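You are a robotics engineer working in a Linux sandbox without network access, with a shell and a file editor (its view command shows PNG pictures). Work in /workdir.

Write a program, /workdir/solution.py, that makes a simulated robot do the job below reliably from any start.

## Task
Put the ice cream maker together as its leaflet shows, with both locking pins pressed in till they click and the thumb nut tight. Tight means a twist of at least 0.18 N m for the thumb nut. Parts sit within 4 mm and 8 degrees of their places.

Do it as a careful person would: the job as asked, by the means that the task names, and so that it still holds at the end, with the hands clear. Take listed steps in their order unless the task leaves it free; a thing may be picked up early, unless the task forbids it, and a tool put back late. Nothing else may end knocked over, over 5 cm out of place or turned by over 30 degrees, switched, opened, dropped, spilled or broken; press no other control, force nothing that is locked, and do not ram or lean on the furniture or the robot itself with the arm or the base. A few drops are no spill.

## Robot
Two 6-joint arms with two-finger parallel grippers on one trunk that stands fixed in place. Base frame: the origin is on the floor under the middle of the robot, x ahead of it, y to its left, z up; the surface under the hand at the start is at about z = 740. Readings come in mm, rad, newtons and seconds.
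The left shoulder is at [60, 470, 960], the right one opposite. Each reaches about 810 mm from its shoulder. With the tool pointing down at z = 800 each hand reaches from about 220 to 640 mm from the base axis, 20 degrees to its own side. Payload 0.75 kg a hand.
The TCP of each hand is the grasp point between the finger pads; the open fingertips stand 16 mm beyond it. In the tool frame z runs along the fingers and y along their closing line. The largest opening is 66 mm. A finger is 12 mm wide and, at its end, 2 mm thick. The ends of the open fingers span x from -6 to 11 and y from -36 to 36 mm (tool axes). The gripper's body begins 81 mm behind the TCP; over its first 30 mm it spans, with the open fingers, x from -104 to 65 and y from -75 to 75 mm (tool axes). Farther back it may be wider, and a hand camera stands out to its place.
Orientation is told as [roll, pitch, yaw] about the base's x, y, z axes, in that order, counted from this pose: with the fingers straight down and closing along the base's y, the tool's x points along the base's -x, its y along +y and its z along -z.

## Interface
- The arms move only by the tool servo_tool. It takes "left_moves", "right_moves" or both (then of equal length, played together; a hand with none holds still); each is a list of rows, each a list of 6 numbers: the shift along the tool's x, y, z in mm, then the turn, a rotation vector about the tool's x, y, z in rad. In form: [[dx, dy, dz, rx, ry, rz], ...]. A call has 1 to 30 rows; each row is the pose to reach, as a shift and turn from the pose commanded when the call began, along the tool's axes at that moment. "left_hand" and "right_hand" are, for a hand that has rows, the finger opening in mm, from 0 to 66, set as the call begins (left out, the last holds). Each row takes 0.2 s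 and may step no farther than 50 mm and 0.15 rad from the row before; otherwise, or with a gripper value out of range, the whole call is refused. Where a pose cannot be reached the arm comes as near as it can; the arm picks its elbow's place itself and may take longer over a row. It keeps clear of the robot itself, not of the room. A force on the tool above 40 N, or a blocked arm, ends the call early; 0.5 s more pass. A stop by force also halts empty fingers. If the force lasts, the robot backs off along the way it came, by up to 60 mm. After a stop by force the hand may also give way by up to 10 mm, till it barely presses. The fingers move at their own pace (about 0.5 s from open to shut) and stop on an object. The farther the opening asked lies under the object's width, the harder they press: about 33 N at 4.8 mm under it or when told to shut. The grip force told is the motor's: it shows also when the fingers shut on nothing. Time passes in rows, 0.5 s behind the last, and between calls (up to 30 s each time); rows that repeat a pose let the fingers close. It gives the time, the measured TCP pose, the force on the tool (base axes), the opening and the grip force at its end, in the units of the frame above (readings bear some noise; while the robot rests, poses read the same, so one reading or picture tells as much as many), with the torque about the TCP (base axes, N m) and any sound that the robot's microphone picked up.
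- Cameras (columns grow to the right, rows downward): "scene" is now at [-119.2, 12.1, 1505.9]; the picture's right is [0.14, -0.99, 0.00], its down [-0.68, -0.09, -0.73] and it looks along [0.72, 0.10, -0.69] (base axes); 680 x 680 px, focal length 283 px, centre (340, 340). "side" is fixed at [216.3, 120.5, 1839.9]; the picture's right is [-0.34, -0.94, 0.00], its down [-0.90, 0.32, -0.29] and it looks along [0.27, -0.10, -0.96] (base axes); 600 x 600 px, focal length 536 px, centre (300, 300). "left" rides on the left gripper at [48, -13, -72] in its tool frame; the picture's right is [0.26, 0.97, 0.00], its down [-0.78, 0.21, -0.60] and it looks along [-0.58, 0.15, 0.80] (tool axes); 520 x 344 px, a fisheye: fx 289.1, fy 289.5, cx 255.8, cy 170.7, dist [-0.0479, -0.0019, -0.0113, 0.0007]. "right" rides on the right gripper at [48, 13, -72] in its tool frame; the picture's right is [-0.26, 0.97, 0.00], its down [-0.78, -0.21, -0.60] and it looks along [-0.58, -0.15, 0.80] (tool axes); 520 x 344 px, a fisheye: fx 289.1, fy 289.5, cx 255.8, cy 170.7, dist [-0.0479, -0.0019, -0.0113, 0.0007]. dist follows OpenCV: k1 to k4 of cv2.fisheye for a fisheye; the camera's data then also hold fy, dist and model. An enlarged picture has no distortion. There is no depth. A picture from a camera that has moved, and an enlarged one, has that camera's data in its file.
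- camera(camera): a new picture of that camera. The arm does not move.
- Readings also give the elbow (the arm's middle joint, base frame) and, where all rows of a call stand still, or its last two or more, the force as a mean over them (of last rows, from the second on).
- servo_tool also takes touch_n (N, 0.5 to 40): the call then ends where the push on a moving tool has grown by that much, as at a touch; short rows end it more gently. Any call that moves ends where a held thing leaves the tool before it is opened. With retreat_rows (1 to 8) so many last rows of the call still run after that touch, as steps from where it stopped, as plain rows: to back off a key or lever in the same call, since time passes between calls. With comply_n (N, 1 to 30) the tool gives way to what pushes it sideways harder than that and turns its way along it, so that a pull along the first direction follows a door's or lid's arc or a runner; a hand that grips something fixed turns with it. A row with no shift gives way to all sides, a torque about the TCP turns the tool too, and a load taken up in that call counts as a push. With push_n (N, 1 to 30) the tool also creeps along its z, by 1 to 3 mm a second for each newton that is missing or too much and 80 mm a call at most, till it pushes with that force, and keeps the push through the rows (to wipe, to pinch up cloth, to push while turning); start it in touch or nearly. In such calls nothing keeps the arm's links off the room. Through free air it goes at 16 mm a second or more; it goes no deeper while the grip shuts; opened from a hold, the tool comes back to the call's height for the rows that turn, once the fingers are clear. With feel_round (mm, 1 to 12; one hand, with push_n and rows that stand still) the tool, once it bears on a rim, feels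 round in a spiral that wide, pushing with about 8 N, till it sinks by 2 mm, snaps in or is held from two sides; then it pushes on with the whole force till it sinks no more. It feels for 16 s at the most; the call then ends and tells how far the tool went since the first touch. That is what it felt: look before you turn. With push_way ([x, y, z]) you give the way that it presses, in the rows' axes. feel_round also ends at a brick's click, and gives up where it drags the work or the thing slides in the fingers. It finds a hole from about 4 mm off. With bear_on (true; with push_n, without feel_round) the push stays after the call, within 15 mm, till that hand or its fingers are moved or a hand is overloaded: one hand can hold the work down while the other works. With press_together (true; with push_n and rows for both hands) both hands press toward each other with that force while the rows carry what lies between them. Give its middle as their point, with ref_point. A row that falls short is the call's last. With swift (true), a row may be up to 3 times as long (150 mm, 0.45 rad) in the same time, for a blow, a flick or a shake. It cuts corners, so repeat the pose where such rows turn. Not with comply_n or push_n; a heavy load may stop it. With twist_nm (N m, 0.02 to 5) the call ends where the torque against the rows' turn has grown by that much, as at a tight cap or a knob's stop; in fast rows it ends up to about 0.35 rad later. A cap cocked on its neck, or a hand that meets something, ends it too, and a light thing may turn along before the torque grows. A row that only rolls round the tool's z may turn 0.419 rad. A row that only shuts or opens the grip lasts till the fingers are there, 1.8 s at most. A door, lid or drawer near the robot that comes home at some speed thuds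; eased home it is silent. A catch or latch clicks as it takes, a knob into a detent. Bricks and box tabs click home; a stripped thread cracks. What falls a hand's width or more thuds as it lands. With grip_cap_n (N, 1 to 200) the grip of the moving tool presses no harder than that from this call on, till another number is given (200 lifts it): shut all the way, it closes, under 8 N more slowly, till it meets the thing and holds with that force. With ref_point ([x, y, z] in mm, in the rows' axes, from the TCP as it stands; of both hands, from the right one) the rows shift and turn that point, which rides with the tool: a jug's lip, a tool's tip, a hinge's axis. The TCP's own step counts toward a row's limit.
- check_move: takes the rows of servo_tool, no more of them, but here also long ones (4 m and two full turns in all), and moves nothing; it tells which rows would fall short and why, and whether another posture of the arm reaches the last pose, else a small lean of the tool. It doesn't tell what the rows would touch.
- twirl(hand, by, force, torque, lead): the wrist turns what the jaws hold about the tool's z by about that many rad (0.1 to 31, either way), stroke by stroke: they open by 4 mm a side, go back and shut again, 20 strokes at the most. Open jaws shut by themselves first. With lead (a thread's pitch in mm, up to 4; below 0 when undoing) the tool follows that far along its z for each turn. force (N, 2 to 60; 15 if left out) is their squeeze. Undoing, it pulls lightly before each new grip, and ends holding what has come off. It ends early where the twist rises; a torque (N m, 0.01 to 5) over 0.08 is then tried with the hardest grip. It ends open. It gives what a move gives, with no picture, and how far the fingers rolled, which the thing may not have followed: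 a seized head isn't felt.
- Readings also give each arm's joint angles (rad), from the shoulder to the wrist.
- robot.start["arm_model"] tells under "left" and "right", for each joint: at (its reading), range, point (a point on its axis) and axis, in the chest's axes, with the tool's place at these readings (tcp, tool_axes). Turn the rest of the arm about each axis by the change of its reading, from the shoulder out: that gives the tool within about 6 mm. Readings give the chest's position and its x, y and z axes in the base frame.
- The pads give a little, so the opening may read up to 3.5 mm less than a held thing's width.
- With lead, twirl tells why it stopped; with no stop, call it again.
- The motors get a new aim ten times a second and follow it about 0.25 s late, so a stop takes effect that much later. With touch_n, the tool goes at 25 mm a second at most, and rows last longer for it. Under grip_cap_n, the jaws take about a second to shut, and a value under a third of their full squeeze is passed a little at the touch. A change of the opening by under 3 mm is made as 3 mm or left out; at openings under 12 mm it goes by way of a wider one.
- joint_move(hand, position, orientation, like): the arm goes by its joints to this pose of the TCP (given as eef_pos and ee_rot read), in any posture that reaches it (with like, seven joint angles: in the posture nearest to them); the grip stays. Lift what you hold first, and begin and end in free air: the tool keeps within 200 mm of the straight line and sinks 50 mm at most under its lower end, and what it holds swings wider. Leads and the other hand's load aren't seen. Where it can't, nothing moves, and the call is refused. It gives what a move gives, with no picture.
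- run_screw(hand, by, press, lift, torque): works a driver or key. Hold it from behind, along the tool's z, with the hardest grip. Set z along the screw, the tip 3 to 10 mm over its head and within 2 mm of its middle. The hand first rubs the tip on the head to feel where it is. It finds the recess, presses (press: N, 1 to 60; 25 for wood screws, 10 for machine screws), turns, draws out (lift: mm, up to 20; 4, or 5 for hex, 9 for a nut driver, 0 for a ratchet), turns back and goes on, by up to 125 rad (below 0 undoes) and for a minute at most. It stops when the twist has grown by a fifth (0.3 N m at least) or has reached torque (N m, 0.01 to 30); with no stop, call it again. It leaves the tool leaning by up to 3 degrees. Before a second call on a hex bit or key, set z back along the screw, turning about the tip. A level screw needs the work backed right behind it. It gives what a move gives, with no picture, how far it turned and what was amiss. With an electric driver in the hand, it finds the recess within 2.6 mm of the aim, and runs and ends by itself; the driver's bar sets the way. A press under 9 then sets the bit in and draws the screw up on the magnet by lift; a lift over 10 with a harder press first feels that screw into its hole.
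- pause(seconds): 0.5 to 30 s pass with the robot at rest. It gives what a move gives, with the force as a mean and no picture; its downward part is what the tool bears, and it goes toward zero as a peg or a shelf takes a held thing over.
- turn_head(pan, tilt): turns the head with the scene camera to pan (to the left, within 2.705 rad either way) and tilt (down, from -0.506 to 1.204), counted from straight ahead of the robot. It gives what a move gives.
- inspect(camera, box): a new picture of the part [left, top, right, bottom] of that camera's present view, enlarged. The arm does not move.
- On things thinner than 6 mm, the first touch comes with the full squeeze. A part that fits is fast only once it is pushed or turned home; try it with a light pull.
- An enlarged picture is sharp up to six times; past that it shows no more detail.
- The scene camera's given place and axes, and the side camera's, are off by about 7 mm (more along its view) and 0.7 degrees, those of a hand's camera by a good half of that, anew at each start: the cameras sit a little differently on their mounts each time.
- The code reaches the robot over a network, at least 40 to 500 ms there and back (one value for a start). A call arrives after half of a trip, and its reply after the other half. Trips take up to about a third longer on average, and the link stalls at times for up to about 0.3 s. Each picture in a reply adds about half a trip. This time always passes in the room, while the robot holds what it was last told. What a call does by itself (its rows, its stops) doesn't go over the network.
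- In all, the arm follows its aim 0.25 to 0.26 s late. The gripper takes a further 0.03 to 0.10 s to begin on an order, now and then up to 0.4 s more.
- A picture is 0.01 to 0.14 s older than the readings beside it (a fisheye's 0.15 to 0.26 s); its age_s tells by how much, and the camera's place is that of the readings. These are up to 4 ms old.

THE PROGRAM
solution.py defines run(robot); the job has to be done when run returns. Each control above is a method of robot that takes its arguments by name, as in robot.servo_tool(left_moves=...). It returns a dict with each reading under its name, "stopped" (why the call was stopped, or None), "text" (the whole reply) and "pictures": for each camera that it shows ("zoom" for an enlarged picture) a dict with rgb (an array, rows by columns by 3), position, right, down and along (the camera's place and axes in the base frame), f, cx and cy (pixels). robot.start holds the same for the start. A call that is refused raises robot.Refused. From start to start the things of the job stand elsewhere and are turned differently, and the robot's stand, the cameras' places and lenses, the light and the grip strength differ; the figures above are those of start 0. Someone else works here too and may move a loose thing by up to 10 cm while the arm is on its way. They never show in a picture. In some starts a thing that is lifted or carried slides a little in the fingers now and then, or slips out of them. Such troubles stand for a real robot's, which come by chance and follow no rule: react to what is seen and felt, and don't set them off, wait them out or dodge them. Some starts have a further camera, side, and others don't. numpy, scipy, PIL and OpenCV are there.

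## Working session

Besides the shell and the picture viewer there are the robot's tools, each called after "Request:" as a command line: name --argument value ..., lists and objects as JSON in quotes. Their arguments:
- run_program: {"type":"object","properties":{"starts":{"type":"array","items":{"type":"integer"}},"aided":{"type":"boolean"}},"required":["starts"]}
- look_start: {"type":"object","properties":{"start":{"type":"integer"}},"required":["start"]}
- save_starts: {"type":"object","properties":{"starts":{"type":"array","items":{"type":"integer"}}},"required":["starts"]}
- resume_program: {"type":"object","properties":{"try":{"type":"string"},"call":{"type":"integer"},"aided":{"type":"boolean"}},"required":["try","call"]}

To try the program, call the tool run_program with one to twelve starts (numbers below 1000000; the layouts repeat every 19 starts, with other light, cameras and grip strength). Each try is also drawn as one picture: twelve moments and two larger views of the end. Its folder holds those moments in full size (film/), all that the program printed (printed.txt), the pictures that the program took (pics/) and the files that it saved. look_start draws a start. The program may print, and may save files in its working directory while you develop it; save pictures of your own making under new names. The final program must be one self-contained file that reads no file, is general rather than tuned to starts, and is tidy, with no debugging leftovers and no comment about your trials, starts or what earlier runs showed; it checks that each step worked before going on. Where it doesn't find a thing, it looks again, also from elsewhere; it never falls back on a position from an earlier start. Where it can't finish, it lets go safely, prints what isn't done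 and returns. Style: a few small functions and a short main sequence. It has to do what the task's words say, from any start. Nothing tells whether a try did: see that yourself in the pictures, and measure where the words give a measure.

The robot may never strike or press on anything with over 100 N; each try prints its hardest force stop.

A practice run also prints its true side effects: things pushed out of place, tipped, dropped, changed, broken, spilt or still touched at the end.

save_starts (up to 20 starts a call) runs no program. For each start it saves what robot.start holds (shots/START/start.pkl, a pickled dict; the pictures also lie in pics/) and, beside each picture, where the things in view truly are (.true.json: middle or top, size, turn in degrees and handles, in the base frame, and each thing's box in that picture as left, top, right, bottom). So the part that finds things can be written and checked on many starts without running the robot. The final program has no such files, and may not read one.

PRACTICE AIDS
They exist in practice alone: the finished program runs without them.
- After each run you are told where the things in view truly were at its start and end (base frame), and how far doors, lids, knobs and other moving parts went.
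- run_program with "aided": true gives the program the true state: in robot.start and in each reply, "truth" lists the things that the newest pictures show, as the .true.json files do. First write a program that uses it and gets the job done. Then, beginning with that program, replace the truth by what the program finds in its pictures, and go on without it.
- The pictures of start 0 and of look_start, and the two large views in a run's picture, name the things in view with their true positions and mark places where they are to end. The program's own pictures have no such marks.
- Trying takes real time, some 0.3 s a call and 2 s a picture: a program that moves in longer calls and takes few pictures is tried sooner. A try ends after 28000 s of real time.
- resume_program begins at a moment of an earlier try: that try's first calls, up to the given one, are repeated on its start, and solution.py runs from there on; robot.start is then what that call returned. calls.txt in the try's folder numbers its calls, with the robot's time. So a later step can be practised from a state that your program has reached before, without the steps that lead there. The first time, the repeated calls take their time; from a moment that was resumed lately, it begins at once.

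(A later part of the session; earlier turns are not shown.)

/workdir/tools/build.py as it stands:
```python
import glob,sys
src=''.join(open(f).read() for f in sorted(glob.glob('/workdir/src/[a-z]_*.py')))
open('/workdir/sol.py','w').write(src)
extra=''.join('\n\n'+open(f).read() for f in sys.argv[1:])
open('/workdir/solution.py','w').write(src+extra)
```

```bash
cd /workdir; cat runs/041_start211/log.txt | cut -c1-220 | tail -120
```

```text
[53 1256 3947]   pic 13 scene f1539 crank 0.98 [ 0.1 -0.1 -0.1  0.   0.2 -0. ]
[53 1256 3947] LOOK crank [-1.5  1.6 44.3  0.2  0.9 -0.4] base [   6.4    0.8   18.8    3.2    0.5 -179.2] hand [-11.9   0.3 -16.9   0.2   1.3   0. ] 
[54 1260 3963]   move right 3 [329.   0. 948.] err [ 1.7 -1.1 -4.8] w 19.10
[56 1260 3969]   pic 14 right f494 tub 0.70 [ 0.4  0.  -0.3 -0.   0.  -0. ]
[56 1260 3969]   pic 14 right f494 dasher 0.64 [-0.1  0.1 -0.  -0.1  0.   0.4]
[56 1260 3969]   pic 14 right f494 crank 0.85 [-0.2  0.   0.2 -0.  -0.2 -0. ]
[56 1260 3970]   pic 15 scene f1526 tub 0.76 [-0.4  0.1  0.  -0.  -0.   0. ]
[56 1260 3970]   pic 15 scene f1526 dasher 0.73 [-0.1  0.1  0.1  0.   0.   0. ]
[56 1260 3970]   pic 15 scene f1526 crank 0.96 [-0.1 -0.1 -0.2  0.   0.1  0. ]
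[56 1260 3970] LOOK crank [ 2.1 -0.6 22.8 -0.5 -0.2 -0.4] base [   6.6    0.7   18.9    3.2    0.4 -178.8] hand [-11.9   0.3 -16.8   0.2   1.2   0. ] 
[57 1264 3982]   move right 1 [327.   0. 946.] err [-0.3 -1.5 -4.8] w 19.10
[58 1266 3988]   move right 1 [327.   2. 950.] err [-0.2 -0.2 -0.8] w 19.10
[58 1266 3988] AIM crank (25.6, 1.2) [-0.1 -0.3 24.8 -0.1  0.   0. ]
[59 1268 3994]   move right 1 [327.   1. 947.] err [-0.4 -0.5  0.6] w 19.10
[60 1269 4001]   move right 1 [326.   2. 944.] err [-0.5 -0.1  0.1] w 19.10
[61 1271 4007]   move right 1 [327.   3. 940.] err [ 0.2  0.5 -0.6] w 19.10
[61 1271 4007] SINK crank (17.6,) True [-0.2  0.6 15.2  0.2  0.1 -0.1]
[62 1272 4013]   move right 1 [326.   1. 936.] err [-0.7 -0.6 -2.5] w 19.10
[63 1274 4019]   move right 1 [326.   2. 937.] err [-0.6 -0.5 -1.6] w 19.10
[64 1275 4025]   move right 1 [327.   2. 941.] err [-0.4 -0.4  1.6] w 19.10
[65 1277 4031]   move right 1 [327.   2. 938.] err [-0.   0.3 -1.4] w 19.10
[65 1277 4031] AIM crank (14, 0.5) [-0.1  0.2 12.5  0.1 -0.  -0.1]
[66 1278 4040]   move right 1 [327.   2. 935.] err [ 0.5 -0.   0.6] w 19.10
[67 1280 4051]   move right 1 [327.   2. 935.] err [ 0.4 -0.1  3.5] w 19.10
[68 1281 4062]   move right 1 [327.   3. 937.] err [0.4 0.3 8.6] w 19.10
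[68 1281 4062] SINK crank (6,) False [-0.1  0.6 12.1  0.6  0.1  0.3]
[69 1283 4070]   move right 1 [328.   2. 936.] err [ 0.3 -0.3  3.6] w 19.10
[70 1284 4083]   move right 1 [327.   2. 935.] err [ 2.1 -0.7  4.2] w 19.10
[71 1286 4093]   move right 1 [327.   1. 936.] err [0.1 0.2 5.8] w 19.10
[72 1287 4102]   move right 1 [327.   3. 935.] err [ 0.8 -0.9  4.4] w 19.10
[73 1289 4116]   move right 1 [326.   2. 935.] err [ 1.5 -0.1  4.7] w 19.10
[74 1291 4127]   move right 1 [327.   2. 935.] err [ 0.  -0.4  5.1] w 19.10
[75 1292 4141]   move right 1 [327.   2. 935.] err [ 1.8 -1.4  4.9] w 19.10
[76 1294 4154]   move right 1 [327.   2. 935.] err [1.1 0.8 5.1] w 19.10
[76 1294 4154] RUB crank (6, 1.2) False [-0.1  0.1  9.8  0.4 -0.1  0.3]
[77 1295 4162]   move right 1 [327.   2. 942.] err [-0.3  0.1  1.4] w 19.10
[79 1295 4169]   pic 16 right f495 tub 0.68 [ 0.6  0.8 -0.5  0.1  0.  -0. ]
[79 1295 4169]   pic 16 right f495 dasher 0.80 [-0.1 -0.1 -0.1  0.  -0.1 -0. ]
[79 1295 4169]   pic 16 right f495 crank 0.84 [-0.1  0.   0.3 -0.  -0.2  0. ]
[79 1295 4170]   pic 17 scene f1539 tub 0.76 [-0.5 -0.5  0.  -0.  -0.  -0. ]
[79 1295 4170]   pic 17 scene f1539 dasher 0.71 [-0.1  0.2  0.1  0.   0.   0.6]
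[79 1295 4170]   pic 17 scene f1539 crank 0.96 [-0.1 -0.1 -0.2  0.   0.1 -0. ]
[79 1295 4170] LOOK crank [ 0.1  0.4 17.8 -0.   0.  -0.5] base [   6.8    0.5   19.     3.2    0.4 -178.2] hand [-11.9   0.3 -16.7   0.2   1.1  -0. ] 
[80 1299 4184]   move right 1 [327.   2. 935.] err [ 0.7 -0.6 -3.5] w 19.10
[81 1301 4190]   move right 1 [327.   3. 941.] err [-0.   0.3  2.3] w 19.10
[81 1301 4190] AIM crank (14, 0.5) [-0.3  0.1 16.3 -0.1  0.1 -0.1]
[82 1302 4197]   move right 1 [327.   2. 936.] err [ 0.6 -0.8 -2.6] w 19.10
[83 1304 4207]   move right 1 [327.   2. 935.] err [ 0.5 -0.9 -0. ] w 19.10
[84 1305 4217]   move right 1 [327.   3. 935.] err [0.8 0.3 2.8] w 19.10
[85 1307 4228]   move right 1 [327.   3. 935.] err [0.7 0.3 5.7] w 19.10
[85 1307 4228] SINK crank (6,) False [0.2 0.7 9.9 0.4 0.  0.2]
[86 1308 4242]   move right 1 [327.   4. 936.] err [ 0.3 -0.6  5.9] w 19.10
[87 1310 4250]   move right 1 [326.   0. 935.] err [1.2 0.1 4.5] w 19.10
[88 1312 4260]   move right 1 [327.   2. 935.] err [-1.6 -0.1  4.6] w 19.10
[89 1313 4269]   move right 1 [327.   3. 935.] err [ 1.8 -1.5  4.9] w 19.10
[90 1314 4277]   move right 1 [327.   1. 935.] err [0.8 0.6 5.3] w 19.10
[91 1316 4285]   move right 1 [328.   4. 936.] err [ 0.4 -1.2  6.2] w 19.10
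[92 1318 4293]   move right 1 [325.   2. 935.] err [ 1.8 -0.5  3.9] w 19.10
[93 1319 4302]   move right 1 [328.   3. 937.] err [-0.2  1.2  7. ] w 19.10
[93 1319 4302] RUB crank (6, 2.2) False [ 0.8  1.1 11.9  0.7 -0.   0.2]
[94 1321 4311]   move right 4 [328.   4. 945.] err [0.4 0.5 4.1] w 19.10
[96 1321 4316]   pic 18 right f505 tub 0.72 [ 0.6  0.5 -0.6 -0.   0.   0.1]
[96 1321 4317]   pic 18 right f505 dasher 0.64 [-0.3 -0.2  0.1  0.  -0.   0.1]
[96 1321 4317]   pic 18 right f505 crank 0.81 [ 0.4 -0.  -0.6  0.2  0.6  0.1]
[96 1321 4317]   pic 19 scene f1526 tub 0.79 [-0.4 -0.4  0.  -0.  -0.  -0.1]
[96 1321 4318]   pic 19 scene f1526 dasher 0.80 [-0.   0.2  0.1  0.   0.   0.3]
[96 1321 4318]   pic 19 scene f1526 crank 0.89 [-0.1  0.2 -0.  -0.1  0.1 -0.1]
[96 1321 4318] LOOK crank [ 0.6  1.7 19.9  0.5  0.8  6.5] base [   7.1    0.6   19.2    3.3    0.4 -177.8] hand [-11.9   0.4 -17.    0.3   1.9   0.1] 
[97 1326 4330]   move right 1 [327.   4. 940.] err [-0.1  0.   0.3] w 19.10
[97 1326 4330] AIM crank (14, 0.5) [-0.1 -0.1 14.2  0.  -0.2  7.1]
[98 1327 4334]   move right 1 [328.   4. 936.] err [ 0.6  0.  -0.6] w 19.10
[99 1329 4341]   move right 1 [328.   4. 936.] err [0.8 0.2 2. ] w 19.10
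[100 1330 4349]   move right 1 [328.   4. 936.] err [1.1 0.3 4.8] w 19.10
[101 1332 4359]   move right 1 [328.   4. 936.] err [0.9 0.2 7.8] w 19.10
[101 1332 4359] SINK crank (6,) False [ 0.3  0.7 10.   0.3  0.1  7.3]
[102 1333 4369]   move right 1 [328.   5. 936.] err [ 1.2 -1.   5. ] w 19.10
[103 1335 4380]   move right 1 [327.   2. 935.] err [2.3 0.4 5. ] w 19.10
[104 1336 4389]   move right 1 [328.   4. 935.] err [-0.5 -0.1  5. ] w 19.10
[105 1338 4397]   move right 1 [327.   4. 936.] err [ 2.5 -1.4  5.1] w 19.10
[106 1340 4408]   move right 1 [327.   3. 935.] err [0.8 1.5 5. ] w 19.10
[107 1341 4417]   move right 1 [327.   5. 936.] err [-0.2 -0.6  5.5] w 19.10
[108 1342 4424]   move right 1 [327.   4. 935.] err [2.8 0.8 4.3] w 19.10
[109 1344 4432]   move right 1 [327.   3. 935.] err [-1.   1.   5.3] w 19.10
[109 1344 4432] RUB crank (6, 2.2) False [ 0.3 -0.6  9.7  0.6  0.2  7. ]
[110 1347 4443]   move right 8 [326.   1. 941.] err [ 0.4 -0.4 -0.4] w 19.10
[112 1347 4449]   pic 20 right f487 tub 0.60 [ 0.5  0.7  0.3 -0.1  0.1  0.1]
[112 1347 4449]   pic 20 right f487 dasher 0.67 [-0.3  0.4 -0.1 -0.3 -0.1 -0.1]
[112 1347 4449]   pic 20 right f487 crank 0.93 [ 0.9 -0.1 -0.9  0.2  2.  -0.1]
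[112 1347 4449]   pic 21 scene f1539 tub 0.78 [-0.6 -0.3  0.  -0.  -0.  -0.1]
[112 1347 4450]   pic 21 scene f1539 dasher 0.70 [-0.1  0.  -0.   0.  -0.   0.1]
[112 1347 4450]   pic 21 scene f1539 crank 0.96 [-0.4  0.3  0.2 -0.  -0.2  0.1]
[112 1347 4450] LOOK crank [ 0.9  0.2 15.5  0.4  1.7 -7.3] base [   7.3    0.6   19.     3.3    0.6 -177.6] hand [-12.    0.4 -16.8   0.5   3.8   0. ] 
[113 1351 4460]   move right 1 [326.   3. 939.] err [ 0.3  0.6 -0.6] w 19.10
[114 1352 4464]   move right 1 [325.   2. 936.] err [-0.  -0.2 -4.1] w 19.10
[115 1354 4469]   move right 1 [325.   1. 936.] err [-0.4 -1.5 -3.9] w 19.10
[116 1355 4475]   move right 1 [325.   1. 938.] err [-0.4 -1.1 -1.3] w 19.10
[117 1357 4480]   move right 1 [326.   3. 939.] err [ 0.3  0.1 -0.3] w 19.10
[117 1357 4480] AIM crank (14, 0.5) [ 0.2  0.3 13.7  0.1  0.  -7.2]
[118 1358 4485]   move right 1 [326.   3. 935.] err [ 0.4  0.4 -0.9] w 19.10
[119 1360 4491]   move right 1 [326.   3. 934.] err [0.6 0.4 0.8] w 19.10
[120 1362 4502]   move right 1 [326.   3. 932.] err [0.5 0.7 1.6] w 19.10
[121 1363 4514]   move right 1 [325.   3. 928.] err [0.2 0.2 0.2] w 19.10
[121 1363 4514] SINK crank (6,) True [ 0.   0.3  1.9  0.1  0.  -7. ]
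[121 1363 4514] TEST in at -7
[122 1364 4526]   move right 1 [325.   3. 925.] err [ 0.4 -0.   0.8] w 19.10
[123 1366 4535]   move right 1 [326.   3. 925.] err [0.6 0.3 3.6] w 19.10
[124 1368 4545]   move right 1 [325.   3. 925.] err [0.6 0.3 6.6] w 19.10
[124 1368 4545] SINK crank (-4, 4) False [ 0.1  0.6 -0.5  0.4  0.  -7.1]
[125 1369 4552]   move right 1 [326.   3. 928.] err [0.3 0.3 2.6] w 29.20
[126 1372 4560]   move right 5 [326.   5. 977.] err [ 1.1  0.2 -0.8] w 29.20
[128 1372 4565]   pic 22 right f464 tub 0.71 [-0.3  0.6 -0.7  0.1  0.1  0.2]
[128 1372 4565]   pic 22 right f464 dasher 0.60 [ 0.3  0.7  0.1 -0.1  0.1 -0.3]
[128 1372 4566]   pic 22 right f464 crank 0.84 [ 0.3 -4.5  0.5  3.3  1.7 -4.9]
[128 1372 4566]   pic 23 scene f1526 tub 0.80 [ 0.1 -0.3  0.  -0.  -0.  -0. ]
[128 1372 4566]   pic 23 scene f1526 dasher 0.57 [-0.4  0.  -0.2  0.   0.  -1.7]
[128 1372 4566]   pic 23 scene f1526 crank 0.90 [ 0.5 -0.6 -0.9 -0.2  1.2 -0.4]
[128 1372 4566] LOOK crank [-0.4  0.1  1.   3.6  2.8 -7.2] base [  7.5   0.   19.   -3.3  -0.7 177.1] hand  
[128 1372 4566] SEATED crank [-0.4  0.1  1.   3.6  2.8 -7.2]
[130 1382 4592]   move right 27 [ 298. -555. 1078.] err [-2.1  5.2 -1. ] w 29.20
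[130 1382 4592] calls 130 pics 23 clock 1381.80 real 1018
```

View /workdir/runs/041_start211/film.png

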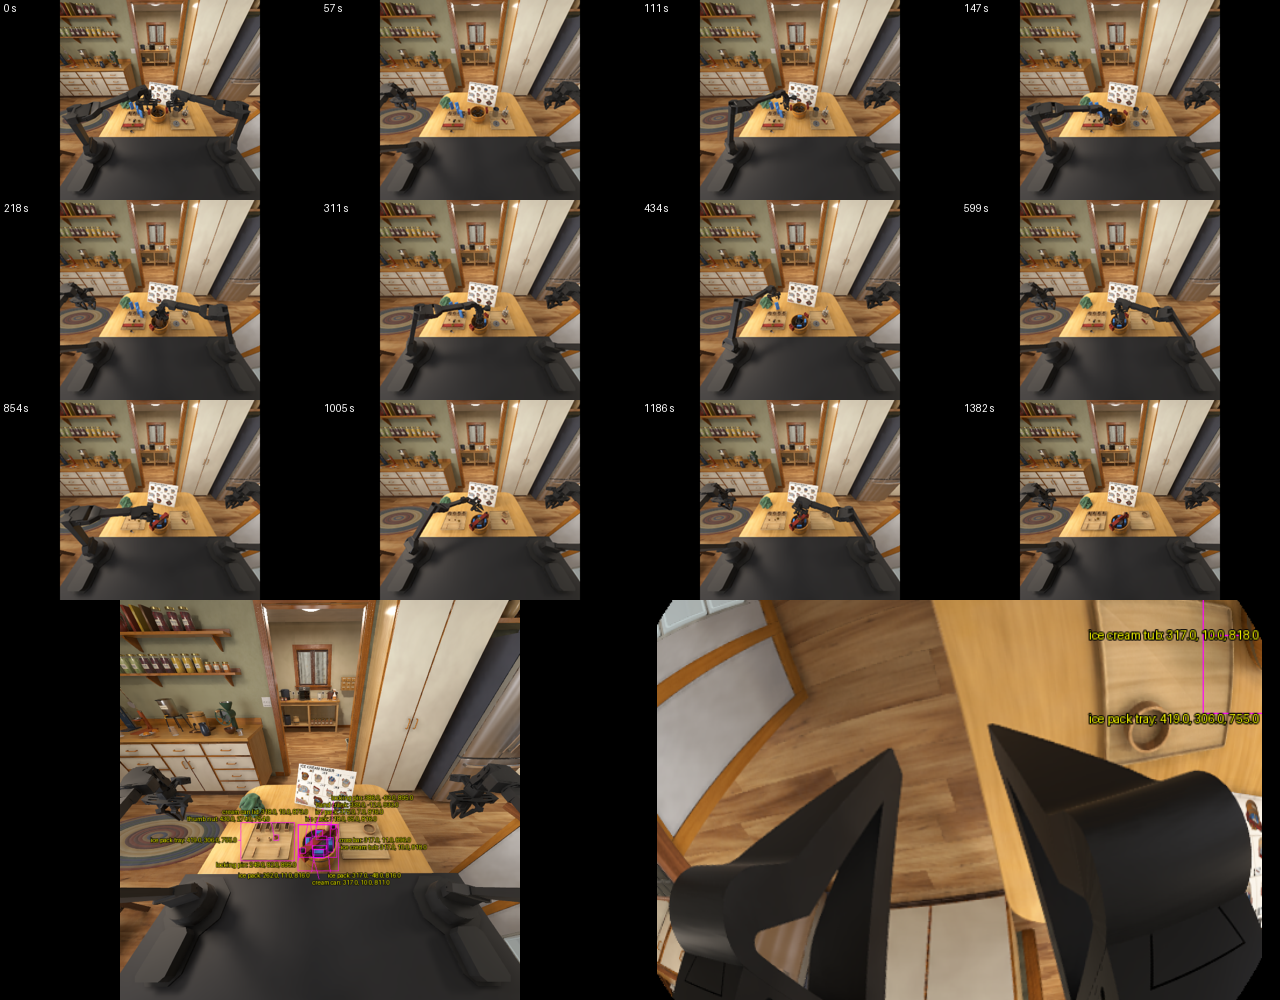

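```bash
cd /workdir; sed -n 1305,1470p /tmp/plain_new.py
```

```text
# ---------------------------------------------------------------- fitting in

# Attempts to get past an edge: how much farther from the camera, how wide to feel round, by how many degrees turned.
AT_RIM = [(0, 1.2, 0), (0, 2.2, 0), (1.6, 2.2, 0), (-1.6, 2.6, 0), (3, 3, 0), (0, 3.6, 0)]
AT_SQUARE = AT_RIM[:2] + [(0, 2.2, degrees) for degrees in (7, -7, 14, -14, 21, -21)]


class Insertion:
    """Brings a part straight down to its seat, a pose on a base."""

    def __init__(self, bench, arm, part, base, goal):
        self.bench, self.arm, self.part, self.farther, self.turned = bench, arm, part, 0, 0
        self.head_for(base, goal)

    def head_for(self, base, goal):
        self.base, self.seat = base, inv(base.pose) @ goal

    @property
    def target(self):
        """The seat, or a pose that is somewhat farther from the hand's camera or turned."""
        away = (inv(self.base.pose) @ (self.part.pose - self.arm.camera.pose))[:2, 3]
        return shift(*self.farther * unit(away)) @ self.seat @ turn(Z, self.turned * DEG)

    def hand_at(self, height, aside=(0, 0)):
        return self.base.pose @ shift(*aside, height) @ self.target @ inv(self.part.local)

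    @property
    def offset(self):
        """Where the part is from the target, in the base's axes."""
        return (inv(self.base.pose) @ self.part.pose - self.target)[:3, 3]

    @property
    def height(self):
        return self.offset[Z]

    def look(self, doubt=0.1):
        parts = list(dict.fromkeys([self.bench.tub, self.base, self.part]))
        points = np.r_[at(self.part.pose, self.part.shape.skin), around(self.part.pose[:3, 3], 55)]
        fits = self.bench.watch([self.arm.camera, self.bench.scene], parts, points, doubt)
        if fits[0] < GOOD_FIT:
            raise Trouble("the tub is not where it was")
        if fits[-1] < GOOD_FIT:
            if self.part is not self.arm.load:
                self.bench.forget(self.part)
            raise Trouble(f"the {self.part.name} is not where it should be")

    def hover(self, height):
        self.bench.travel(self.arm, self.hand_at(height))
        self.look(0.3)
        if self.height < height - 12:
            self.arm.go(shift(z=height - self.height) @ self.arm.hand.pose)
        if min(leeway(self.arm.joints_for(self.hand_at(each))).min() for each in (0, height)) < -0.06:
            raise Trouble(f"the {self.part.name} has turned too far in the fingers")

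    def aim(self, height, play):
        for _ in range(5):
            if norm(self.offset[:2]) < play and abs(self.height - height) < 2.5:
                break
            self.arm.go(self.hand_at(height), 8)

    def sink(self, end, push=5.5):
        """Goes down in short steps, unless the part bears on something. Tells whether it got to this height."""
        height = self.height
        while end < self.height < height + push:
            height -= 3
            self.arm.go(self.hand_at(height), learn=0)
        return self.height <= end

    def rub(self, end, swing):
        """Slides the part to and fro on the rim that it bears on. Tells whether it has sunk to this height."""
        middle = np.zeros(2)
        for way in 2.4 * np.arange(8) + swing:
            if self.height > end:
                middle = np.clip(middle - 0.5 * self.offset[:2], -3, 3)
                self.arm.go(self.hand_at(self.height - 5, middle + swing * np.array([np.cos(way), np.sin(way)])), learn=0)
        return self.height <= end

    def enter(self, gate, play, depth=4, attempts=AT_RIM):
        """Gets the part past a height at which it meets an edge. If it bears there, it feels round
        and tries anew, shifted or turned the way in which its place is least sure."""
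        start = self.farther
        for attempt, (farther, swing, turned) in enumerate(attempts):
            self.farther, self.turned = start + farther, turned
            if attempt or self.height > gate + 8:
                self.arm.go(self.hand_at(gate + 6), 8)
                self.look()
            self.aim(gate + 4, play)
            if self.sink(gate - depth) or self.rub(gate - depth, swing):
                return
        self.bench.missed.append(self.hand_at(0))
        raise Trouble(f"the {self.part.name} does not go in")

    def settle(self, proud=0):
        """Lowers the part till it rests, lets go, and makes sure that it sits on its seat or this much over it."""
        if self.height > 8:
            self.arm.go(self.hand_at(5), 5, learn=0)
        self.sink(-4, 4)
        let_go(self.arm, self.base)
        self.farther = 0
        for _ in range(2):
            self.look(0.4)
            upright = self.part.pose[Z, Z] > np.cos(12 * DEG)
            if upright and norm(self.offset[:2]) < 4.5 + proud / 4 and self.height < 3.5 + proud:
                return
        self.part.attach(None)
        raise Trouble(f"the {self.part.name} does not sit in its place")


# ---------------------------------------------------------------- fetching

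STOCK = {PACK_TRAY: [BAR, PACK, PACK, PACK, PACK, NUT, PIN, PIN], CAN_TRAY: [CAN, LID, CRANK, DASHER]}
AWKWARD = 7


def region(y_from, y_to):
    return [[x, y, z] for x, z in ((210, TABLE), (680, TABLE), (680, TABLE + 150)) for y in (y_from, y_to)]


def search(bench, shape, places):
    """Looks for a thing round each of these places in turn, from several sides."""
    for place in places:
        arm = bench.nearest_arm(shift(*place))
        bench.make_way(None)
        views = [bench.look(bench.scene, around(place, 190))]
        for heading in (-1.2, 0.8, -0.2):
            views.append(bench.survey(arm, place, heading * arm.side, 330))
            part = len(views) > 2 and bench.find(shape, views)
            if part:
                return part
    raise Trouble(f"no {NAMES[shape]} is to be seen")


def likely_places(bench, shape):
    """Where a part was seen last, its tray, and all round that."""
    tray, = bench.loose(*[tray for tray in STOCK if shape in STOCK[tray]])
    places = [tray.pose[:3, 3] + [x, y, 0] for x, y in ((0, 0), (-150, 0), (120, 0), (0, 170), (0, -170))]
    return [bench.last_seen[shape]] + places if shape in bench.last_seen else places


def spare_places(bench, arm, part):
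    """Poses with room round them in which to put a part down on a tray.
    A pin lies with its head towards the shoulder, and a nut that faces down or away lies across."""
    tray = min(bench.loose(*STOCK), key=lambda tray: apart(tray.pose, arm.shoulder))
    spots = tray.pose @ np.array([shift(x, y, TRAY_FLOOR) for x in range(-90, 91, 15) for y in range(-90, 91, 15)])
    rooms = bench.clearance(spots, np.vstack([ring(radius, 12, 20) for radius in (12, 26, 40)]), 0, part)
    spot = spots[np.argmin(tightness(rooms / 2) + abs(apart(spots, arm.shoulder) - 400) / 300)]
    poses, back = turn(Z, circle(8)), unit((arm.shoulder - spot)[:2, 3])
    if part.shape is PIN or (part.shape is NUT and part.pose[:3, Z] @ [*back, 1] < -0.6):
        angles = [-0.9, 0, 0.9] if part.shape is PIN else [-1.9, -1.5, -1.1, 1.1, 1.5, 1.9]
        headings = np.arctan2(back[Y], back[X]) + np.c_[angles]
        poses = (turn(Z, headings) @ turn(Y, np.pi / 2) @ ROUND[::2]).reshape(-1, 4, 4)
    poses = poses @ shift(*-part.shape.middle)
    poses = shift(*spot[:3, 3] - [0, 0, at(poses[0], part.shape.skin)[:, Z].min()]) @ poses
    rooms = bench.clearance(shift(z=6) @ poses, part.shape.skin, 0, part)
    return poses[rooms > rooms.max() - 3]


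def put_aside(bench, arm, goal):
    job = Insertion(bench, arm, arm.load, bench.tub, goal)
    bench.travel(arm, job.hand_at(45))
    arm.go(job.hand_at(20))
    job.sink(-4, 4)
    let_go(arm, None)
    bench.lay(job.part, goal)
```

```bash
cd /workdir; sed -n 1712,1900p /tmp/plain_new.py; head -62 runs/041_start211/log.txt | cut -c1-200; grep -h "SEATED crank" runs/040_*/log.txt | cut -c1-120
```

```text
            return pin.put(home, bench.tub, spread(0.5, 1))
    pin.attach(None)
    raise Trouble("a locking pin does not click")


def fit_pin(bench):
    if not bench.fitted(PIN):
        look_over(bench, *bench.loose(PACK_TRAY), [NUT, PIN, PIN])
    if len(bench.fitted(PIN)) == len(bench.locked):
        set_pin(bench)
    pin, = [pin for pin in bench.fitted(PIN) if pin not in bench.locked]
    if not any(arm.clicked for arm in bench.arms):
        press_home(bench, pin)
    bench.locked.append(pin)


def fit_crank(bench):
    """Sets the crank on the shaft's square, along the bar and with its handle towards the right arm."""
    dasher = bench.fitted(DASHER)[0]
    seats = [seat for seat in shift(z=149.4) @ SQUARE if abs((dasher.local @ seat)[X, X]) > 0.7]
    seat = min(seats, key=lambda seat: (dasher.pose @ seat)[:2, X] @ [0.64, 0.77])
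    job = start_insertion(bench, CRANK, dasher, seat, 45)
    job.enter(21.6, 1.2)
    job.enter(10, 0.5, attempts=AT_SQUARE)
    job.settle()


def find_crank(bench):
    """Looks whether the crank has been turned, and with it the dasher."""
    crank, = bench.fitted(CRANK)
    dasher, turns = crank.parent, turn(Z, circle(90))
    bench.make_way(None)
    view = bench.look(bench.scene, around(crank.pose[:3, 3], 100))
    bench.track(view, bench.tub, bench.slip(bench.tub))
    evidence = Evidence(view, CRANK, [])
    best = turns[evidence.of_edges(dasher.pose @ turns @ crank.local, 4).argmax()]
    if evidence.of_fit(dasher.pose @ best @ crank.local) > max(0, evidence.of_fit(crank.pose) + 0.25):
        dasher.local = dasher.local @ best
        dasher.loosen(spread(0, [0, 0, 3]))
    return crank


def hold_crank(bench):
    """Sets the fingers of one hand loosely round the crank's handle, so that it cannot turn. Gives that arm."""
    crank = find_crank(bench)
    fork = cheapest(Plan(bench, arm, crank, crank.pose[None], 0, FORKS) for arm in bench.arms)
    stand_off(bench, fork)
    close_in(bench, fork)
    fork.arm.grip(fork.grasp.width + 2)
    bench.missed.pop()
    return fork.arm


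def over_nut(job, height=0):
    """The hand's pose at the start of a stroke, with the nut towards the middle of the pads."""
    arm, nut = job.arm, job.part
    joints = np.r_[arm.joints_for(job.base.pose @ shift(*nut.local[:3, 3]) @ shift(z=22 + height) @ DOWN)[:5], -SWING]
    return arm.chain(joints + arm.error(joints))[-1] @ arm.hand.local @ shift(-1)


def stroke(job, friction):
    """Turns the nut at once as far as it surely runs free, then step by step till it is tight or the fingers slide.
    Bearing down on it keeps the dasher from turning within the crank's play. Gives the last twist."""
    arm, nut = job.arm, job.part
    arm.grip(0)
    if abs(arm.opening - 26) > 3:
        raise Trouble("the thumb nut is not between the fingers")
    place, free = arm.joints[:5], (job.height - 2.5) * 2 * np.pi / NUT_LEAD
    if free > 0.5:
        arm.roll(min(free - SWING, SWING))
    if free < 2 * SWING:
        arm.bear(np.r_[place, arm.joints[5]], 22)
    lowest, twist = arm.hand.pose[Z, 3] - 2, 0
    while arm.command[5] < SWING - 0.2 and twist < TIGHT and arm.opening > 24.6 and arm.hand.pose[Z, 3] > lowest:
        twist = arm.roll(min(arm.command[5] + (0.45 if twist < SNUG else 0.25), SWING)) - friction
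    arm.bear(np.r_[place, arm.joints[5]], 0)
    arm.grip(35)
    nut.local = shift(z=-(arm.joints[5] + SWING) * NUT_LEAD / (2 * np.pi)) @ nut.local
    return twist


def watch_nut(job):
    """Looks at the nut after it has been turned; tells whether it shows."""
    job.part.loosen(spread(0.4, [0, 0, 8]))
    points = around(job.part.pose[:3, 3], 55)
    return job.bench.watch([job.arm.camera], [job.bench.tub, job.part], points)[-1] > GOOD_FIT


def tighten(bench, nut):
    """Screws the nut down till several strokes have ended at more than the twist that is asked for."""
    nut.loosen(spread(0.5, [0, 0, 8]))
    holder = hold_crank(bench)
    arm, = set(bench.arms) - {holder}
    job = Insertion(bench, arm, nut, nut.parent, nut.parent.pose @ shift(z=NUT_SEAT))
    bench.travel(arm, over_nut(job, 45), 35)
    job.look()
    friction = np.mean([arm.roll(angle - SWING) for angle in (0.4, 0.8, 1.2, 1.6)])
    arm.roll(-SWING)
    for height in (22, 10):
        arm.go(over_nut(job, height), 8, learn=0.7)
    for _ in range(18):
        if bench.tight_strokes < TIGHT_STROKES:
            arm.roll(-SWING)
            watch_nut(job)
            arm.home_in(over_nut(job))
            bench.tight_strokes += stroke(job, friction) > TIGHT
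    arm.go(arm.hand.pose @ shift(z=-STAND_OFF))
    withdraw(holder)
    if watch_nut(job) and job.height > 2:
        bench.tight_strokes = 0
    if bench.tight_strokes < TIGHT_STROKES:
        raise Trouble("the thumb nut is not tight")
    bench.locked.append(nut)


def fit_nut(bench):
    if bench.fitted(NUT):
        return tighten(bench, *bench.fitted(NUT))
    job = start_insertion(bench, NUT, *bench.fitted(DASHER), shift(z=NUT_SEAT) @ ROUND, 60)
    job.enter(10, 0.5, 3.5)
    job.settle(proud=5)
    bench.tight_strokes = 0


def free_hand(bench, arm, may_carry):
    """Puts down what the hand still holds, on a tray or else where it is, and takes the hand out of the way."""
    arm.lags = LAGS.copy()
    if may_carry and arm.load and arm.load is not bench.tub and arm.grip(0) and arm.opening > 1:
        lift(bench, arm)
        hold = Grasp(inv(arm.load.local), arm.opening, 5, 0)
        plan = Plan(bench, arm, arm.load, spare_places(bench, arm, arm.load), 40, [hold])
        arm.move([arm.joints + 0.1 * RAISE])
        put_aside(bench, arm, plan.goal)
    elif arm.load:
        part = arm.load
        bench.lay(part, part.pose) if part is bench.tub else bench.forget(part)
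        let_go(arm, None)
    elif bench.clearance(arm.hand.pose[None], *gripper_points(arm.opening))[0] < 15:
        withdraw(arm)
    bench.park(arm)
    arm.reset()


def recover(bench):
    """Frees both hands, and finds the tub and the trays anew if they were moved."""
    for arm in bench.upper_arm_first():
        for attempt in range(5):
            with contextlib.suppress(Trouble):
                free_hand(bench, arm, attempt < 3)
                break
    for thing in bench.loose(*ON_TABLE):
        bench.relocate(thing)


LEAFLET = [(CAN, 1, fit_can), (PACK, 4, fit_pack), (DASHER, 1, fit_dasher), (LID, 1, fit_lid), (BAR, 1, fit_bar),
           (PIN, 2, fit_pin), (CRANK, 1, fit_crank), (NUT, 1, fit_nut)]


def undone(bench):
    """The leaflet's steps that are still to do, by the name of their part."""
    def done(shape):
        return sum(part in bench.locked or shape not in (PIN, NUT) for part in bench.fitted(shape))
    return {NAMES[shape]: step for shape, count, step in LEAFLET if done(shape) < count}


def assemble(bench):
    if len(bench.loose(*ON_TABLE)) < len(ON_TABLE):
        take_stock(bench)
    while undone(bench):
        draw_near(bench)
        step, *_ = undone(bench).values()
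        step(bench)
    bench.make_way(None)


def run(robot):
    bench = Bench(robot)
    for _ in range(MOST_TROUBLES):
        try:
            return assemble(bench)
        except Trouble as trouble:
            print("Trying again:", trouble)
            recover(bench)
    if undone(bench):
        print("Not fitted:", ", ".join(undone(bench)))
[0 0 3575] plan right crank [318.  11. 908.] cost 1.70 w 19.40 35.40 pitch 0 q [1.  0.7 1.  0.1 1.4 1.8] [1.  0.7 0.9 0.  1.5 1.9] 0.3s
[2 1166 3596]   move right 27 [331.  -0. 969.] err [ 0.7  3.1 -5.5] w 35.50
[3 1166 3599]   pic 1 right f597 tub 0.65 [ 1.4  1.3 -0.1  0.1  0.   0.2]
[3 1166 3599]   pic 1 right f597 crank 0.84 [-0.3 -0.5 -0.5  0.1 -0.2  0.1]
[3 1166 3599] SIGHT crank tilt 7 
[4 1169 3606]   move right 2 [328.  -3. 940.] err [ 0.3 -1.8 -6.9] w 35.50
[5 1169 3608]   pic 2 right f501 tub 0.71 [ 0.2  0.4  0.  -0.   0.2  0. ]
[5 1169 3609]   pic 2 right f501 crank 0.85 [ 0.  -0.2 -0.2  0.1  0.3  0. ]
[5 1169 3609] SIGHT crank tilt 7 
[6 1172 3616]   move right 3 [325.  -1. 922.] err [-0.9 -1.2 -2.7] w 35.50
[7 1174 3620]   move right 1 [327.   1. 925.] err [ 0.9  0.2 -0.2] w 35.50
[8 1176 3627] grip right 0 19.10 33.40 [9.0, 13.5, 6.7]
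[9 1178 3638]   move right 4 [326.  -1. 966.] err [-0.6 -1.5 -3. ] w 19.10
[10 1180 3647]   move right 5 [327.   3. 971.] err [-0.6 -0.1  1.6] w 19.10
[12 1180 3652]   pic 3 right f493 tub 0.67 [ 0.4  0.3 -0.6 -0.   0.  -0.3]
[12 1180 3652]   pic 3 right f493 dasher 0.78 [ 0.3 -0.9  0.4  0.   0.3 -0.6]
[12 1180 3653]   pic 3 right f493 crank 0.82 [ 2.   0.3 -0.8  0.2  4.5 -0.4]
[12 1180 3654]   pic 4 scene f1526 tub 0.77 [-0.9 -1.   0.  -0.  -0.  -0.1]
[12 1180 3654]   pic 4 scene f1526 dasher 0.71 [-0.2  0.3  0.4 -0.   0.  -0. ]
[12 1180 3654]   pic 4 scene f1526 crank 0.94 [-0.3 -0.2 -0.2  0.  -0.1  0. ]
[12 1180 3654] LOOK crank [-1.5  1.5 47.3  0.3  4.   0.6] base [   6.1    0.7   18.2    3.1    0.5 -179.7] hand [-11.8   0.2 -16.2   0.2   4.7  -0.2] 
[13 1186 3670]   move right 3 [325.   3. 950.] err [-0.9  0.4 -2.1] w 19.10
[15 1186 3675]   pic 5 right f492 tub 0.68 [ 0.1  0.1 -0.2 -0.   0.  -0.1]
[15 1186 3676]   pic 5 right f492 dasher 0.56 [-0.  -0.2  0.   0.1 -0.   0. ]
[15 1186 3676]   pic 5 right f492 crank 0.84 [ 0.2  0.  -0.2  0.1  0.6  0. ]
[15 1186 3676]   pic 6 scene f1526 tub 0.78 [-0.3 -0.2 -0.  -0.  -0.   0.1]
[15 1186 3676]   pic 6 scene f1526 dasher 0.69 [-0.1  0.1  0.1  0.  -0.   0. ]
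[15 1186 3676]   pic 6 scene f1526 crank 0.92 [-0.2 -0.1 -0.2  0.  -0.   0. ]
[15 1186 3676] LOOK crank [-1.2  0.5 25.1  0.1  0.9 -0.1] base [   6.3    0.7   18.4    3.1    0.4 -179.7] hand [-11.9   0.2 -16.1   0.3   5.3  -0.2] 
[16 1190 3690]   move right 1 [327.   3. 952.] err [1.  0.3 1.8] w 19.10
[16 1190 3690] AIM crank (25.6, 1.2) [ 0.6  0.9 27.4  0.3 -0.2  0.1]
[17 1192 3696]   move right 1 [326.   3. 949.] err [0.1 0.8 0. ] w 19.10
[18 1193 3702]   move right 1 [325.   4. 947.] err [-0.8  1.1  1.4] w 19.10
[19 1195 3708]   move right 1 [326.   4. 945.] err [0.1 1.  1.5] w 19.10
[20 1196 3713]   move right 1 [326.   4. 942.] err [0.5 1.3 1.9] w 19.10
[20 1196 3713] SINK crank (17.6,) True [-0.5  1.4 17.2  0.4  0.   0.1]
[20 1196 3713] TEST recovery from the stud
[20 1196 3713] CHECKPOINT trouble_586 call 586
[22 1198 3722] grip right 0 19.10 33.10 [-1.7, -3.2, -1.2]
[23 1200 3731]   move right 2 [326.   4. 961.] err [ 0.2 -0.2 -3.3] w 19.10
[23 1200 3731] plan right crank [317.  10. 944.] cost 3.29 w 19.10 29.10 pitch 5 q [ 1.1  0.7  0.8 -0.1  1.6  1.7] [ 0.7  0.6  1.8 -0.1  0.8  2.3] 0.0s
[24 1202 3739]   move right 1 [ 317.  -14. 1007.] err [-0.2 -0.7 -7.3] w 19.10
[24 1202 3739] PUT ASIDE crank
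[25 1207 3760]   move right 14 [ 390. -228.  805.] err [ 0.8 -0.2 -2.2] w 19.10
[26 1209 3768]   move right 2 [ 390. -226.  783.] err [0.7 1.4 0.4] w 19.10
[27 1210 3775]   move right 1 [ 388. -228.  781.] err [-1.5 -0.5  0.3] w 19.10
[28 1212 3781]   move right 1 [ 391. -226.  779.] err [1.6 1.5 1.5] w 19.10
[29 1213 3787]   move right 1 [ 389. -228.  777.] err [-0.9 -0.1  2.3] w 19.10
[30 1215 3793]   move right 1 [ 392. -226.  774.] err [2.5 1.8 2.7] w 19.10
[31 1216 3800]   move right 1 [ 389. -229.  769.] err [-0.9 -0.9  0.9] w 19.10
[32 1218 3806]   move right 1 [ 393. -225.  768.] err [3.4 2.5 3. ] w 19.10
[33 1219 3813]   move right 1 [ 390. -227.  764.] err [0.9 0.8 1.6] w 19.10
[34 1221 3818]   move right 1 [ 392. -225.  764.] err [2.1 2.4 4.5] w 19.10
[34 1221 3818] SINK crank (-4, 4) False [-2.6  2.3  1.   0.7  0.5  0.3]
[35 1222 3824]   move right 1 [ 392. -225.  764.] err [0.3 0.1 0.1] w 29.20
[36 1225 3832]   move right 5 [ 391. -221.  814.] err [-0.8 -0.1 -0.2] w 29.20
[37 1230 3845]   move right 17 [ 295. -560. 1083.] err [-4.4 -0.1  3. ] w 29.20
[39 1231 3850]   pic 7 scene f1048 tub 0.84 [-0. -0.  0. -0.  0. -0.]
[40 1231 3853]   pic 8 scene f1191 tray 0.85 [-0. -0. -0. -0. -0.  0.]
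[41 1231 3856]   pic 9 scene f1191 tray 0.90 [ 0.  0.  0. -0.  0. -0.]
[41 1231 3856] TEST crank turned off by 12 degrees [317.98   8.46 740.12]
[41 1231 3856] plan right crank [ 390. -217.  746.] cost 1.73 w 19.40 35.40 pitch 0 q [ 0.6  0.5  1.9 -0.   0.7  2.2] [1.  0.7 0.9 0.  1.5 1.7] 0.1sgrep: runs/040_*/log.txt: No such file or directory
```

```bash
cd /workdir; python3 tools/build.py; cmp solution.py /tmp/plain_new.py && echo same; grep -c pickle solution.py; python3 -m py_compile solution.py && echo compiled; ls tools; for f in runs/03[5-9]_*/log.txt; do n=$(grep -c "RUB crank (6" $f); [ "$n" -gt 0 ] && { echo $f; grep "RUB crank (6\|SINK crank (6" $f | cut -c1-110; }; done; sed -n 1,80p tools/dev.py
```

```text
same
0
compiled
ba.py
base.py
both.sh
build.py
dbg.py
dev.py
dims.py
eng.py
kin.py
models.py
mont.py
redo.py
redo2.py
replay.py
sh.sh
stock.py
sub.py
runs/035_start155/log.txt
[900 1677 8051] SINK crank (6,) False [-1.7 -1.4 10.  -0.6  0.6 -0.1]
[901 1678 8065] RUB crank (6, 1.2) True [ 0.4 -0.1  5.7  0.3 -0.  -0.2]
runs/035_start164/log.txt
[505 1085 4289] SINK crank (6,) False [-1.4 -1.5  8.7 -0.8  0.6  0.1]
[506 1087 4300] RUB crank (6, 1.2) True [ 1.   0.8  5.  -0.2  0.1 -0.1]
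runs/036_start173/log.txt
[551 1138 5568] SINK crank (6,) False [-0.7  0.1 13.9  0.2  0.3 -0.1]
[559 1150 5661] RUB crank (6, 1.2) False [-0.2  0.3 13.6  0.2  0.3 -0. ]
[569 1164 5753] SINK crank (6,) True [-0.8 -0.5  5.3  0.  -0.   0.1]
runs/037_start190/log.txt
[1003 1989 9441] SINK crank (6,) False [-0.9 -1.9  9.6 -0.8  0.3 -0.3]
[1005 1992 9459] RUB crank (6, 1.2) True [-0.2  0.7  3.9  0.   0.   0. ]
runs/038_start223/log.txt
[517 1082 4398] SINK crank (6,) False [-2.2  1.7  9.9  0.6  0.8 -0. ]
[519 1085 4416] RUB crank (6, 1.2) True [ 0.1 -0.9 -0.1  0.1 -0.  -0.2]
# ---- development hooks
import pickle as _pk, time as _time, io as _io, os as _os, traceback as _tb
np.set_printoptions(precision=2,suppress=True,linewidth=200)
_T0=_time.time();_LOG=open('log.txt','w');_N={'call':0,'pic':0,'clock':0};_REC=[];_TRU={};_TN={TUB:'ice cream tub',CAN:'cream can',PACK:'ice pack',DASHER:'dasher',LID:'cream can lid',BAR:'cross bar',PIN:'locking pin',CRANK:'hand crank',NUT:'thumb nut',PACK_TRAY:'ice pack tray',CAN_TRAY:'cream can tray'};_TR=[]
def note(*a,show=False):
    s=' '.join('%.2f'%x if isinstance(x,(float,np.floating)) else str(x) for x in a)
    _LOG.write('[%d %.0f %.0f] %s\n'%(_N['call'],_N['clock'],_time.time()-_T0,s));_LOG.flush()
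    if show: print(s)
def d6(T): return log(T)*[1,1,1,57.3,57.3,57.3]
class Spy:
    def __init__(s,r): s.r=r;s.start=r.start;s.Refused=r.Refused;s.truth=r.start.get('truth')
    def __getattr__(s,k):
        def f(**kw):
            r=getattr(s.r,k)(**kw);_N['call']+=1;_N['clock']=r.get('clock',_N['clock'])
            if 'truth' in r: s.truth=r['truth'];_TRU.update({n:[(t.get('centre'),t.get('yaw'),t.get('tilt')) for t in r['truth'] if t['name']==n] for n in {t['name'] for t in r['truth']}})
            if k=='inspect': _N['pic']+=1
            q=dict(r);q['pictures']={n:{**p,'rgb':cv2.imencode('.png',p['rgb'])[1]} for n,p in r.get('pictures',{}).items()};_REC.append((k,kw,q))
            if r.get('stopped') or k not in('servo_tool','inspect','joint_move') or any(w in r['text'] for w in('heard',)):
                note('TEXT',k,[l for l in r['text'].split('\n') if not l.startswith(('left_','right_','chest','head','clock','truth'))][:6])
            return r
        return f
_track=Bench.track
def _t(self,view,body,*a):
    p0=inv(view.pose)@body.pose;q=_track(self,view,body,*a)
    if q is not None:
        p=inv(view.pose)@body.pose;c=shift(*body.shape.middle)
        note('  pic',view.n,view.camera.name,'f%d'%view.focus,body.name,float(q),d6(inv(p0@c)@p@c).round(1))
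        B=[(x.shape,inv(view.pose)@x.pose) for x in self.parts if x is not body]+[b for b in view.blockers if b[0] is not body.shape]
        E=view.visible_edges(body.shape,p,B,400);_TR.append((view.n,view.camera.name,_SN[body.shape],q,p,[(_SN[a],c) for a,c in B]))
        for u in view.pixels(outline(E,p)[0])[0] if len(E) else []: cv2.circle(view.im,tuple(int(x) for x in u*8),7,(0,255,0) if q>GOOD_FIT else (255,0,255),-1,cv2.LINE_AA,3)
    cv2.imwrite('v%03d.jpg'%view.n,view.im[...,::-1],[1,90]);return q
Bench.track=_t
_look=Bench.look
def _l(self,*a,**k):
    v=_look(self,*a,**k);v.n=_N['pic'];v.im=v.rgb.copy();return v
Bench.look=_l
_move=Arm.move
def _m(self,path,*a,**k):
    r=_move(self,path,*a,**k);T=self.chain(path[-1])[-1];H=self.chain(self.joints)[-1]
    note('  move',self.name,len(path),self.hand.pose[:3,3].round(),'err',(H-T)[:3,3].round(1),'w',self.opening);return r
Arm.move=_m
_grip=Arm.grip
def _g(self,o):
    r=_grip(self,o);note('grip',self.name,o,self.opening,r[self.name+'_grip_force'],r[self.name+'_ft_force']);return r
Arm.grip=_g
_detect=detect
def detect(views,shape,*a):
    t=_time.time();p,s=_detect(views,shape,*a);note('detect',NAMES[shape],len(views),float(s),at(p,shape.middle).round(),'tilt',round(np.degrees(np.arccos(min(1,p[2,2])))),'%.1fs'%(_time.time()-t));return p,s
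_plan=Plan.__init__
def _pl(s,bench,arm,part,goals,rise,*a):
    t=_time.time();_plan(s,bench,arm,part,goals,rise,*a);g=s.grasp
    note('plan',arm.name,part.name,part.pose[:3,3].round(),'cost',float(s.cost),'w',g.width,g.opening,'pitch',round(np.degrees(np.arccos(-g.pose[2,2]))),'q',arm.solve(part.pose@g.pose).round(1),arm.solve(s.goal@g.pose).round(1),'%.1fs'%(_time.time()-t))
Plan.__init__=_pl
_roll=Arm.roll
def _r(s,a):
    r=_roll(s,a);note('  roll',float(a),float(r),s.joints[5],s.opening,s.hand.pose[:3,3].round(1));return r
Arm.roll=_r
def _wrap(cls,name,post):
    f=getattr(cls,name)
    def g(self,*a,**k):
        try: r=f(self,*a,**k)
        except Trouble as t: note('TROUBLE in',name,t);raise
        post(self,r,a);return r
    setattr(cls,name,g)
def _true(p):
    c=_TRU.get(_TN[p.shape]);m=at(p.pose,p.shape.middle)
    if not c: return ''
    x=min(c,key=lambda x:norm(m-x[0]));return 'TRUE %s est-true %s'%(x,(m-x[0]).round(1))
_sight=sight
def sight(b,plan,r):
    _sight(b,plan,r);note('SIGHT',plan.part.name,'tilt',round(np.degrees(np.arccos(min(1,plan.part.pose[2,2])))),_true(plan.part))
_fish=fish_out
def fish_out(*a): note('FISH OUT',show=True);return _fish(*a)
def _off(s): return d6(inv(s.base.pose@s.seat)@s.part.pose).round(1)
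_wrap(Insertion,'look',lambda s,r,a:note('LOOK',s.part.name,_off(s),'base',d6(inv(s.bench.parts[0].pose)@s.base.pose if s.base.parent else s.base.pose).round(1),'hand',d6(inv(DOWN)@s.part.local).round(1) if s.arm.load else '',_true(s.part)))
_wrap(Insertion,'aim',lambda s,r,a:note('AIM',s.part.name,a,_off(s)))
_wrap(Insertion,'sink',lambda s,r,a:note('SINK',s.part.name,a,r,_off(s)))
_wrap(Insertion,'rub',lambda s,r,a:note('RUB',s.part.name,a,r,_off(s)))
_wrap(Insertion,'settle',lambda s,r,a:note('SEATED',s.part.name,_off(s)))
_TI=Trouble.__init__
```

```bash
cd /workdir; grep -H "SEATED crank" runs/038_*/log.txt | cut -c1-120; cat tools/replay.py | head -50; python3 -m pyflakes solution.py 2>&1 | head; grep -n -i "start [0-9]\|trial\|debug\|TEST\|open(" solution.py | head; sed -n 1,30p solution.py
```

```text
runs/038_start209/log.txt:[564 1126 4559] SEATED crank [-0.1  0.4  1.2  0.5  6.1 -1.2]
runs/038_start211/log.txt:[545 1107 4509] SEATED crank [-0.5  0.3  1.5  0.3  5.2 -0.9]
runs/038_start213/log.txt:[565 1290 4958] SEATED crank [-2.6 -0.8  1.3  2.2  6.8 -1.1]
runs/038_start214/log.txt:[524 1121 4519] SEATED crank [-1.2 -0.2  0.5  0.7  4.3  0.4]
runs/038_start215/log.txt:[581 1206 4921] SEATED crank [-0.8 -0.3 -1.4  0.5  4.8  0.5]
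runs/038_start216/log.txt:[547 1074 4287] SEATED crank [-1.7 -0.7  2.5 -1.4  7.7 -0.7]
runs/038_start217/log.txt:[525 1053 4256] SEATED crank [-0.4  1.2 -1.1  0.   5.3 -2.3]
runs/038_start218/log.txt:[468 955 3936] SEATED crank [-0.6 -0.1  2.1 -0.2  5.6  0.3]
runs/038_start220/log.txt:[575 1151 4661] SEATED crank [-1.5 -0.6  1.1  0.2  4.9  0.1]
runs/038_start223/log.txt:[524 1091 4447] SEATED crank [-1.2 -0.3  1.9  1.3  7.2 -1.3]
runs/038_start224/log.txt:[551 1132 4421] SEATED crank [-1.4  0.5  1.8  0.5  5.5 -1.2]
runs/038_start225/log.txt:[531 1152 4454] SEATED crank [-1.3  0.5  0.5 -0.4  7.6  0.9]
import sys,os,pickle,cv2,shutil
run=os.path.abspath(sys.argv[1]);src=open('/workdir/solution.py').read()
st,rec=pickle.load(open(run+'/rec.pkl','rb'))
shutil.rmtree('/tmp/rp',ignore_errors=True);os.makedirs('/tmp/rp');os.chdir('/tmp/rp')
class R:
    start=st;i=0
    class Refused(Exception):pass
    def __getattr__(s,k):
        def f(**kw):
            while s.i<len(rec) and rec[s.i][0]!=k and rec[s.i][0]=='inspect': s.i+=1
            if s.i>=len(rec) or rec[s.i][0]!=k: raise SystemExit('diverged at %d: %s'%(s.i,k))
            r=dict(rec[s.i][2]);s.i+=1
            r['pictures']={n:{**p,'rgb':cv2.imdecode(p['rgb'],1)} for n,p in r['pictures'].items()};return r
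        return f
G={'__name__':'solution'};exec(compile(src,'solution.py','exec'),G);
if len(sys.argv)>2:
    import numpy as np
    T=G['Bench'].track;OUT=[]
    def t(self,view,body,*a):
        q=T(self,view,body,*a);inv=np.linalg.inv;sh=body.shape
        if q and q>.55:
            p=inv(view.pose)@body.pose
            bl=[(x.shape,inv(view.pose)@x.pose) for x in self.parts if x is not body]+[b for b in view.blockers if b[0] is not sh]
            groups=[(i,j,r) for i,s_ in enumerate(sh.solids) for j,r in enumerate(s_.edges)]
            E=view.visible_edges(sh,p,bl,3000)
            if len(E):
                key={r.tobytes():(i,j) for i,j,R_ in groups for r in R_};gid=[key[r.tobytes()] for r in E]
                pts,tan,_=G['outline'](E,p);n=G['unit'](view.directions(pts,tan))[:,::-1]*[-1,1]
                reach=float(np.clip(1.0*view.focus/np.median(pts[:,2]),2,6))
                off,w=view.nearest_edges(view.pixels(pts)[0],n,reach)
                pull=np.c_[n,-(n*pts[:,:2]).sum(1)/pts[:,2]]*view.focus/pts[:,2:]@p[:3,:3]
                OUT.append(([k for k,v in G['_SH'].items() if v is sh][0],view.camera.name,np.array(gid),E,pull,off,w,G['at'](inv(p),pts)))
        return q
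    G['Bench'].track=t
try: G['run'](R())
finally:
    if len(sys.argv)>2: pickle.dump(OUT,open(sys.argv[2],'wb'))

python3.13: No module named pyflakes
"""Puts the ice cream maker together.

Parts are found by fitting their shapes to the edges in enlarged pictures. One Kalman filter holds
the poses of all parts and the errors of the arms and cameras. Lengths are in mm, angles in rad,
poses are 4 x 4 matrices, and a small change of pose is a shift followed by a rotation vector.
"""
import contextlib
import itertools

import cv2
import numpy as np
from numpy.linalg import inv, norm
from scipy.spatial.transform import Rotation

X, Y, Z = range(3)
DEG = np.pi / 180
EYE = np.eye(4)
TABLE = 740
rng = np.random.default_rng(1)


class Trouble(Exception):
    """A step did not work."""


# ---------------------------------------------------------------- geometry

def exp(change):
    change = np.asarray(change, float)
    pose = np.tile(EYE, change.shape[:-1] + (1, 1))
```

```bash
cd /workdir; for s in 218 214 224; do sed "s#/tmp/rp#/tmp/rp$s#g" tools/replay.py > /tmp/replay_$s.py; (timeout 540 python3 /tmp/replay_$s.py runs/038_start$s > /tmp/replay_$s.out 2>&1; echo "$s rc $? of $(wc -l < runs/038_start$s/calls.txt) calls" >> /tmp/replay_$s.out) & done; wait; tail -n 5 /tmp/replay_*.out; cmp solution.py /tmp/plain_new.py && echo plain
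```

```text
==> /tmp/replay_214.out <==
diverged at 22: inspect
214 rc 1 of 732 calls

==> /tmp/replay_218.out <==
Trying again: the right arm is held back
diverged at 252: joint_move
218 rc 1 of 682 calls

==> /tmp/replay_224.out <==
Trying again: the left arm is held back
diverged at 135: joint_move
224 rc 1 of 739 calls
plain
```

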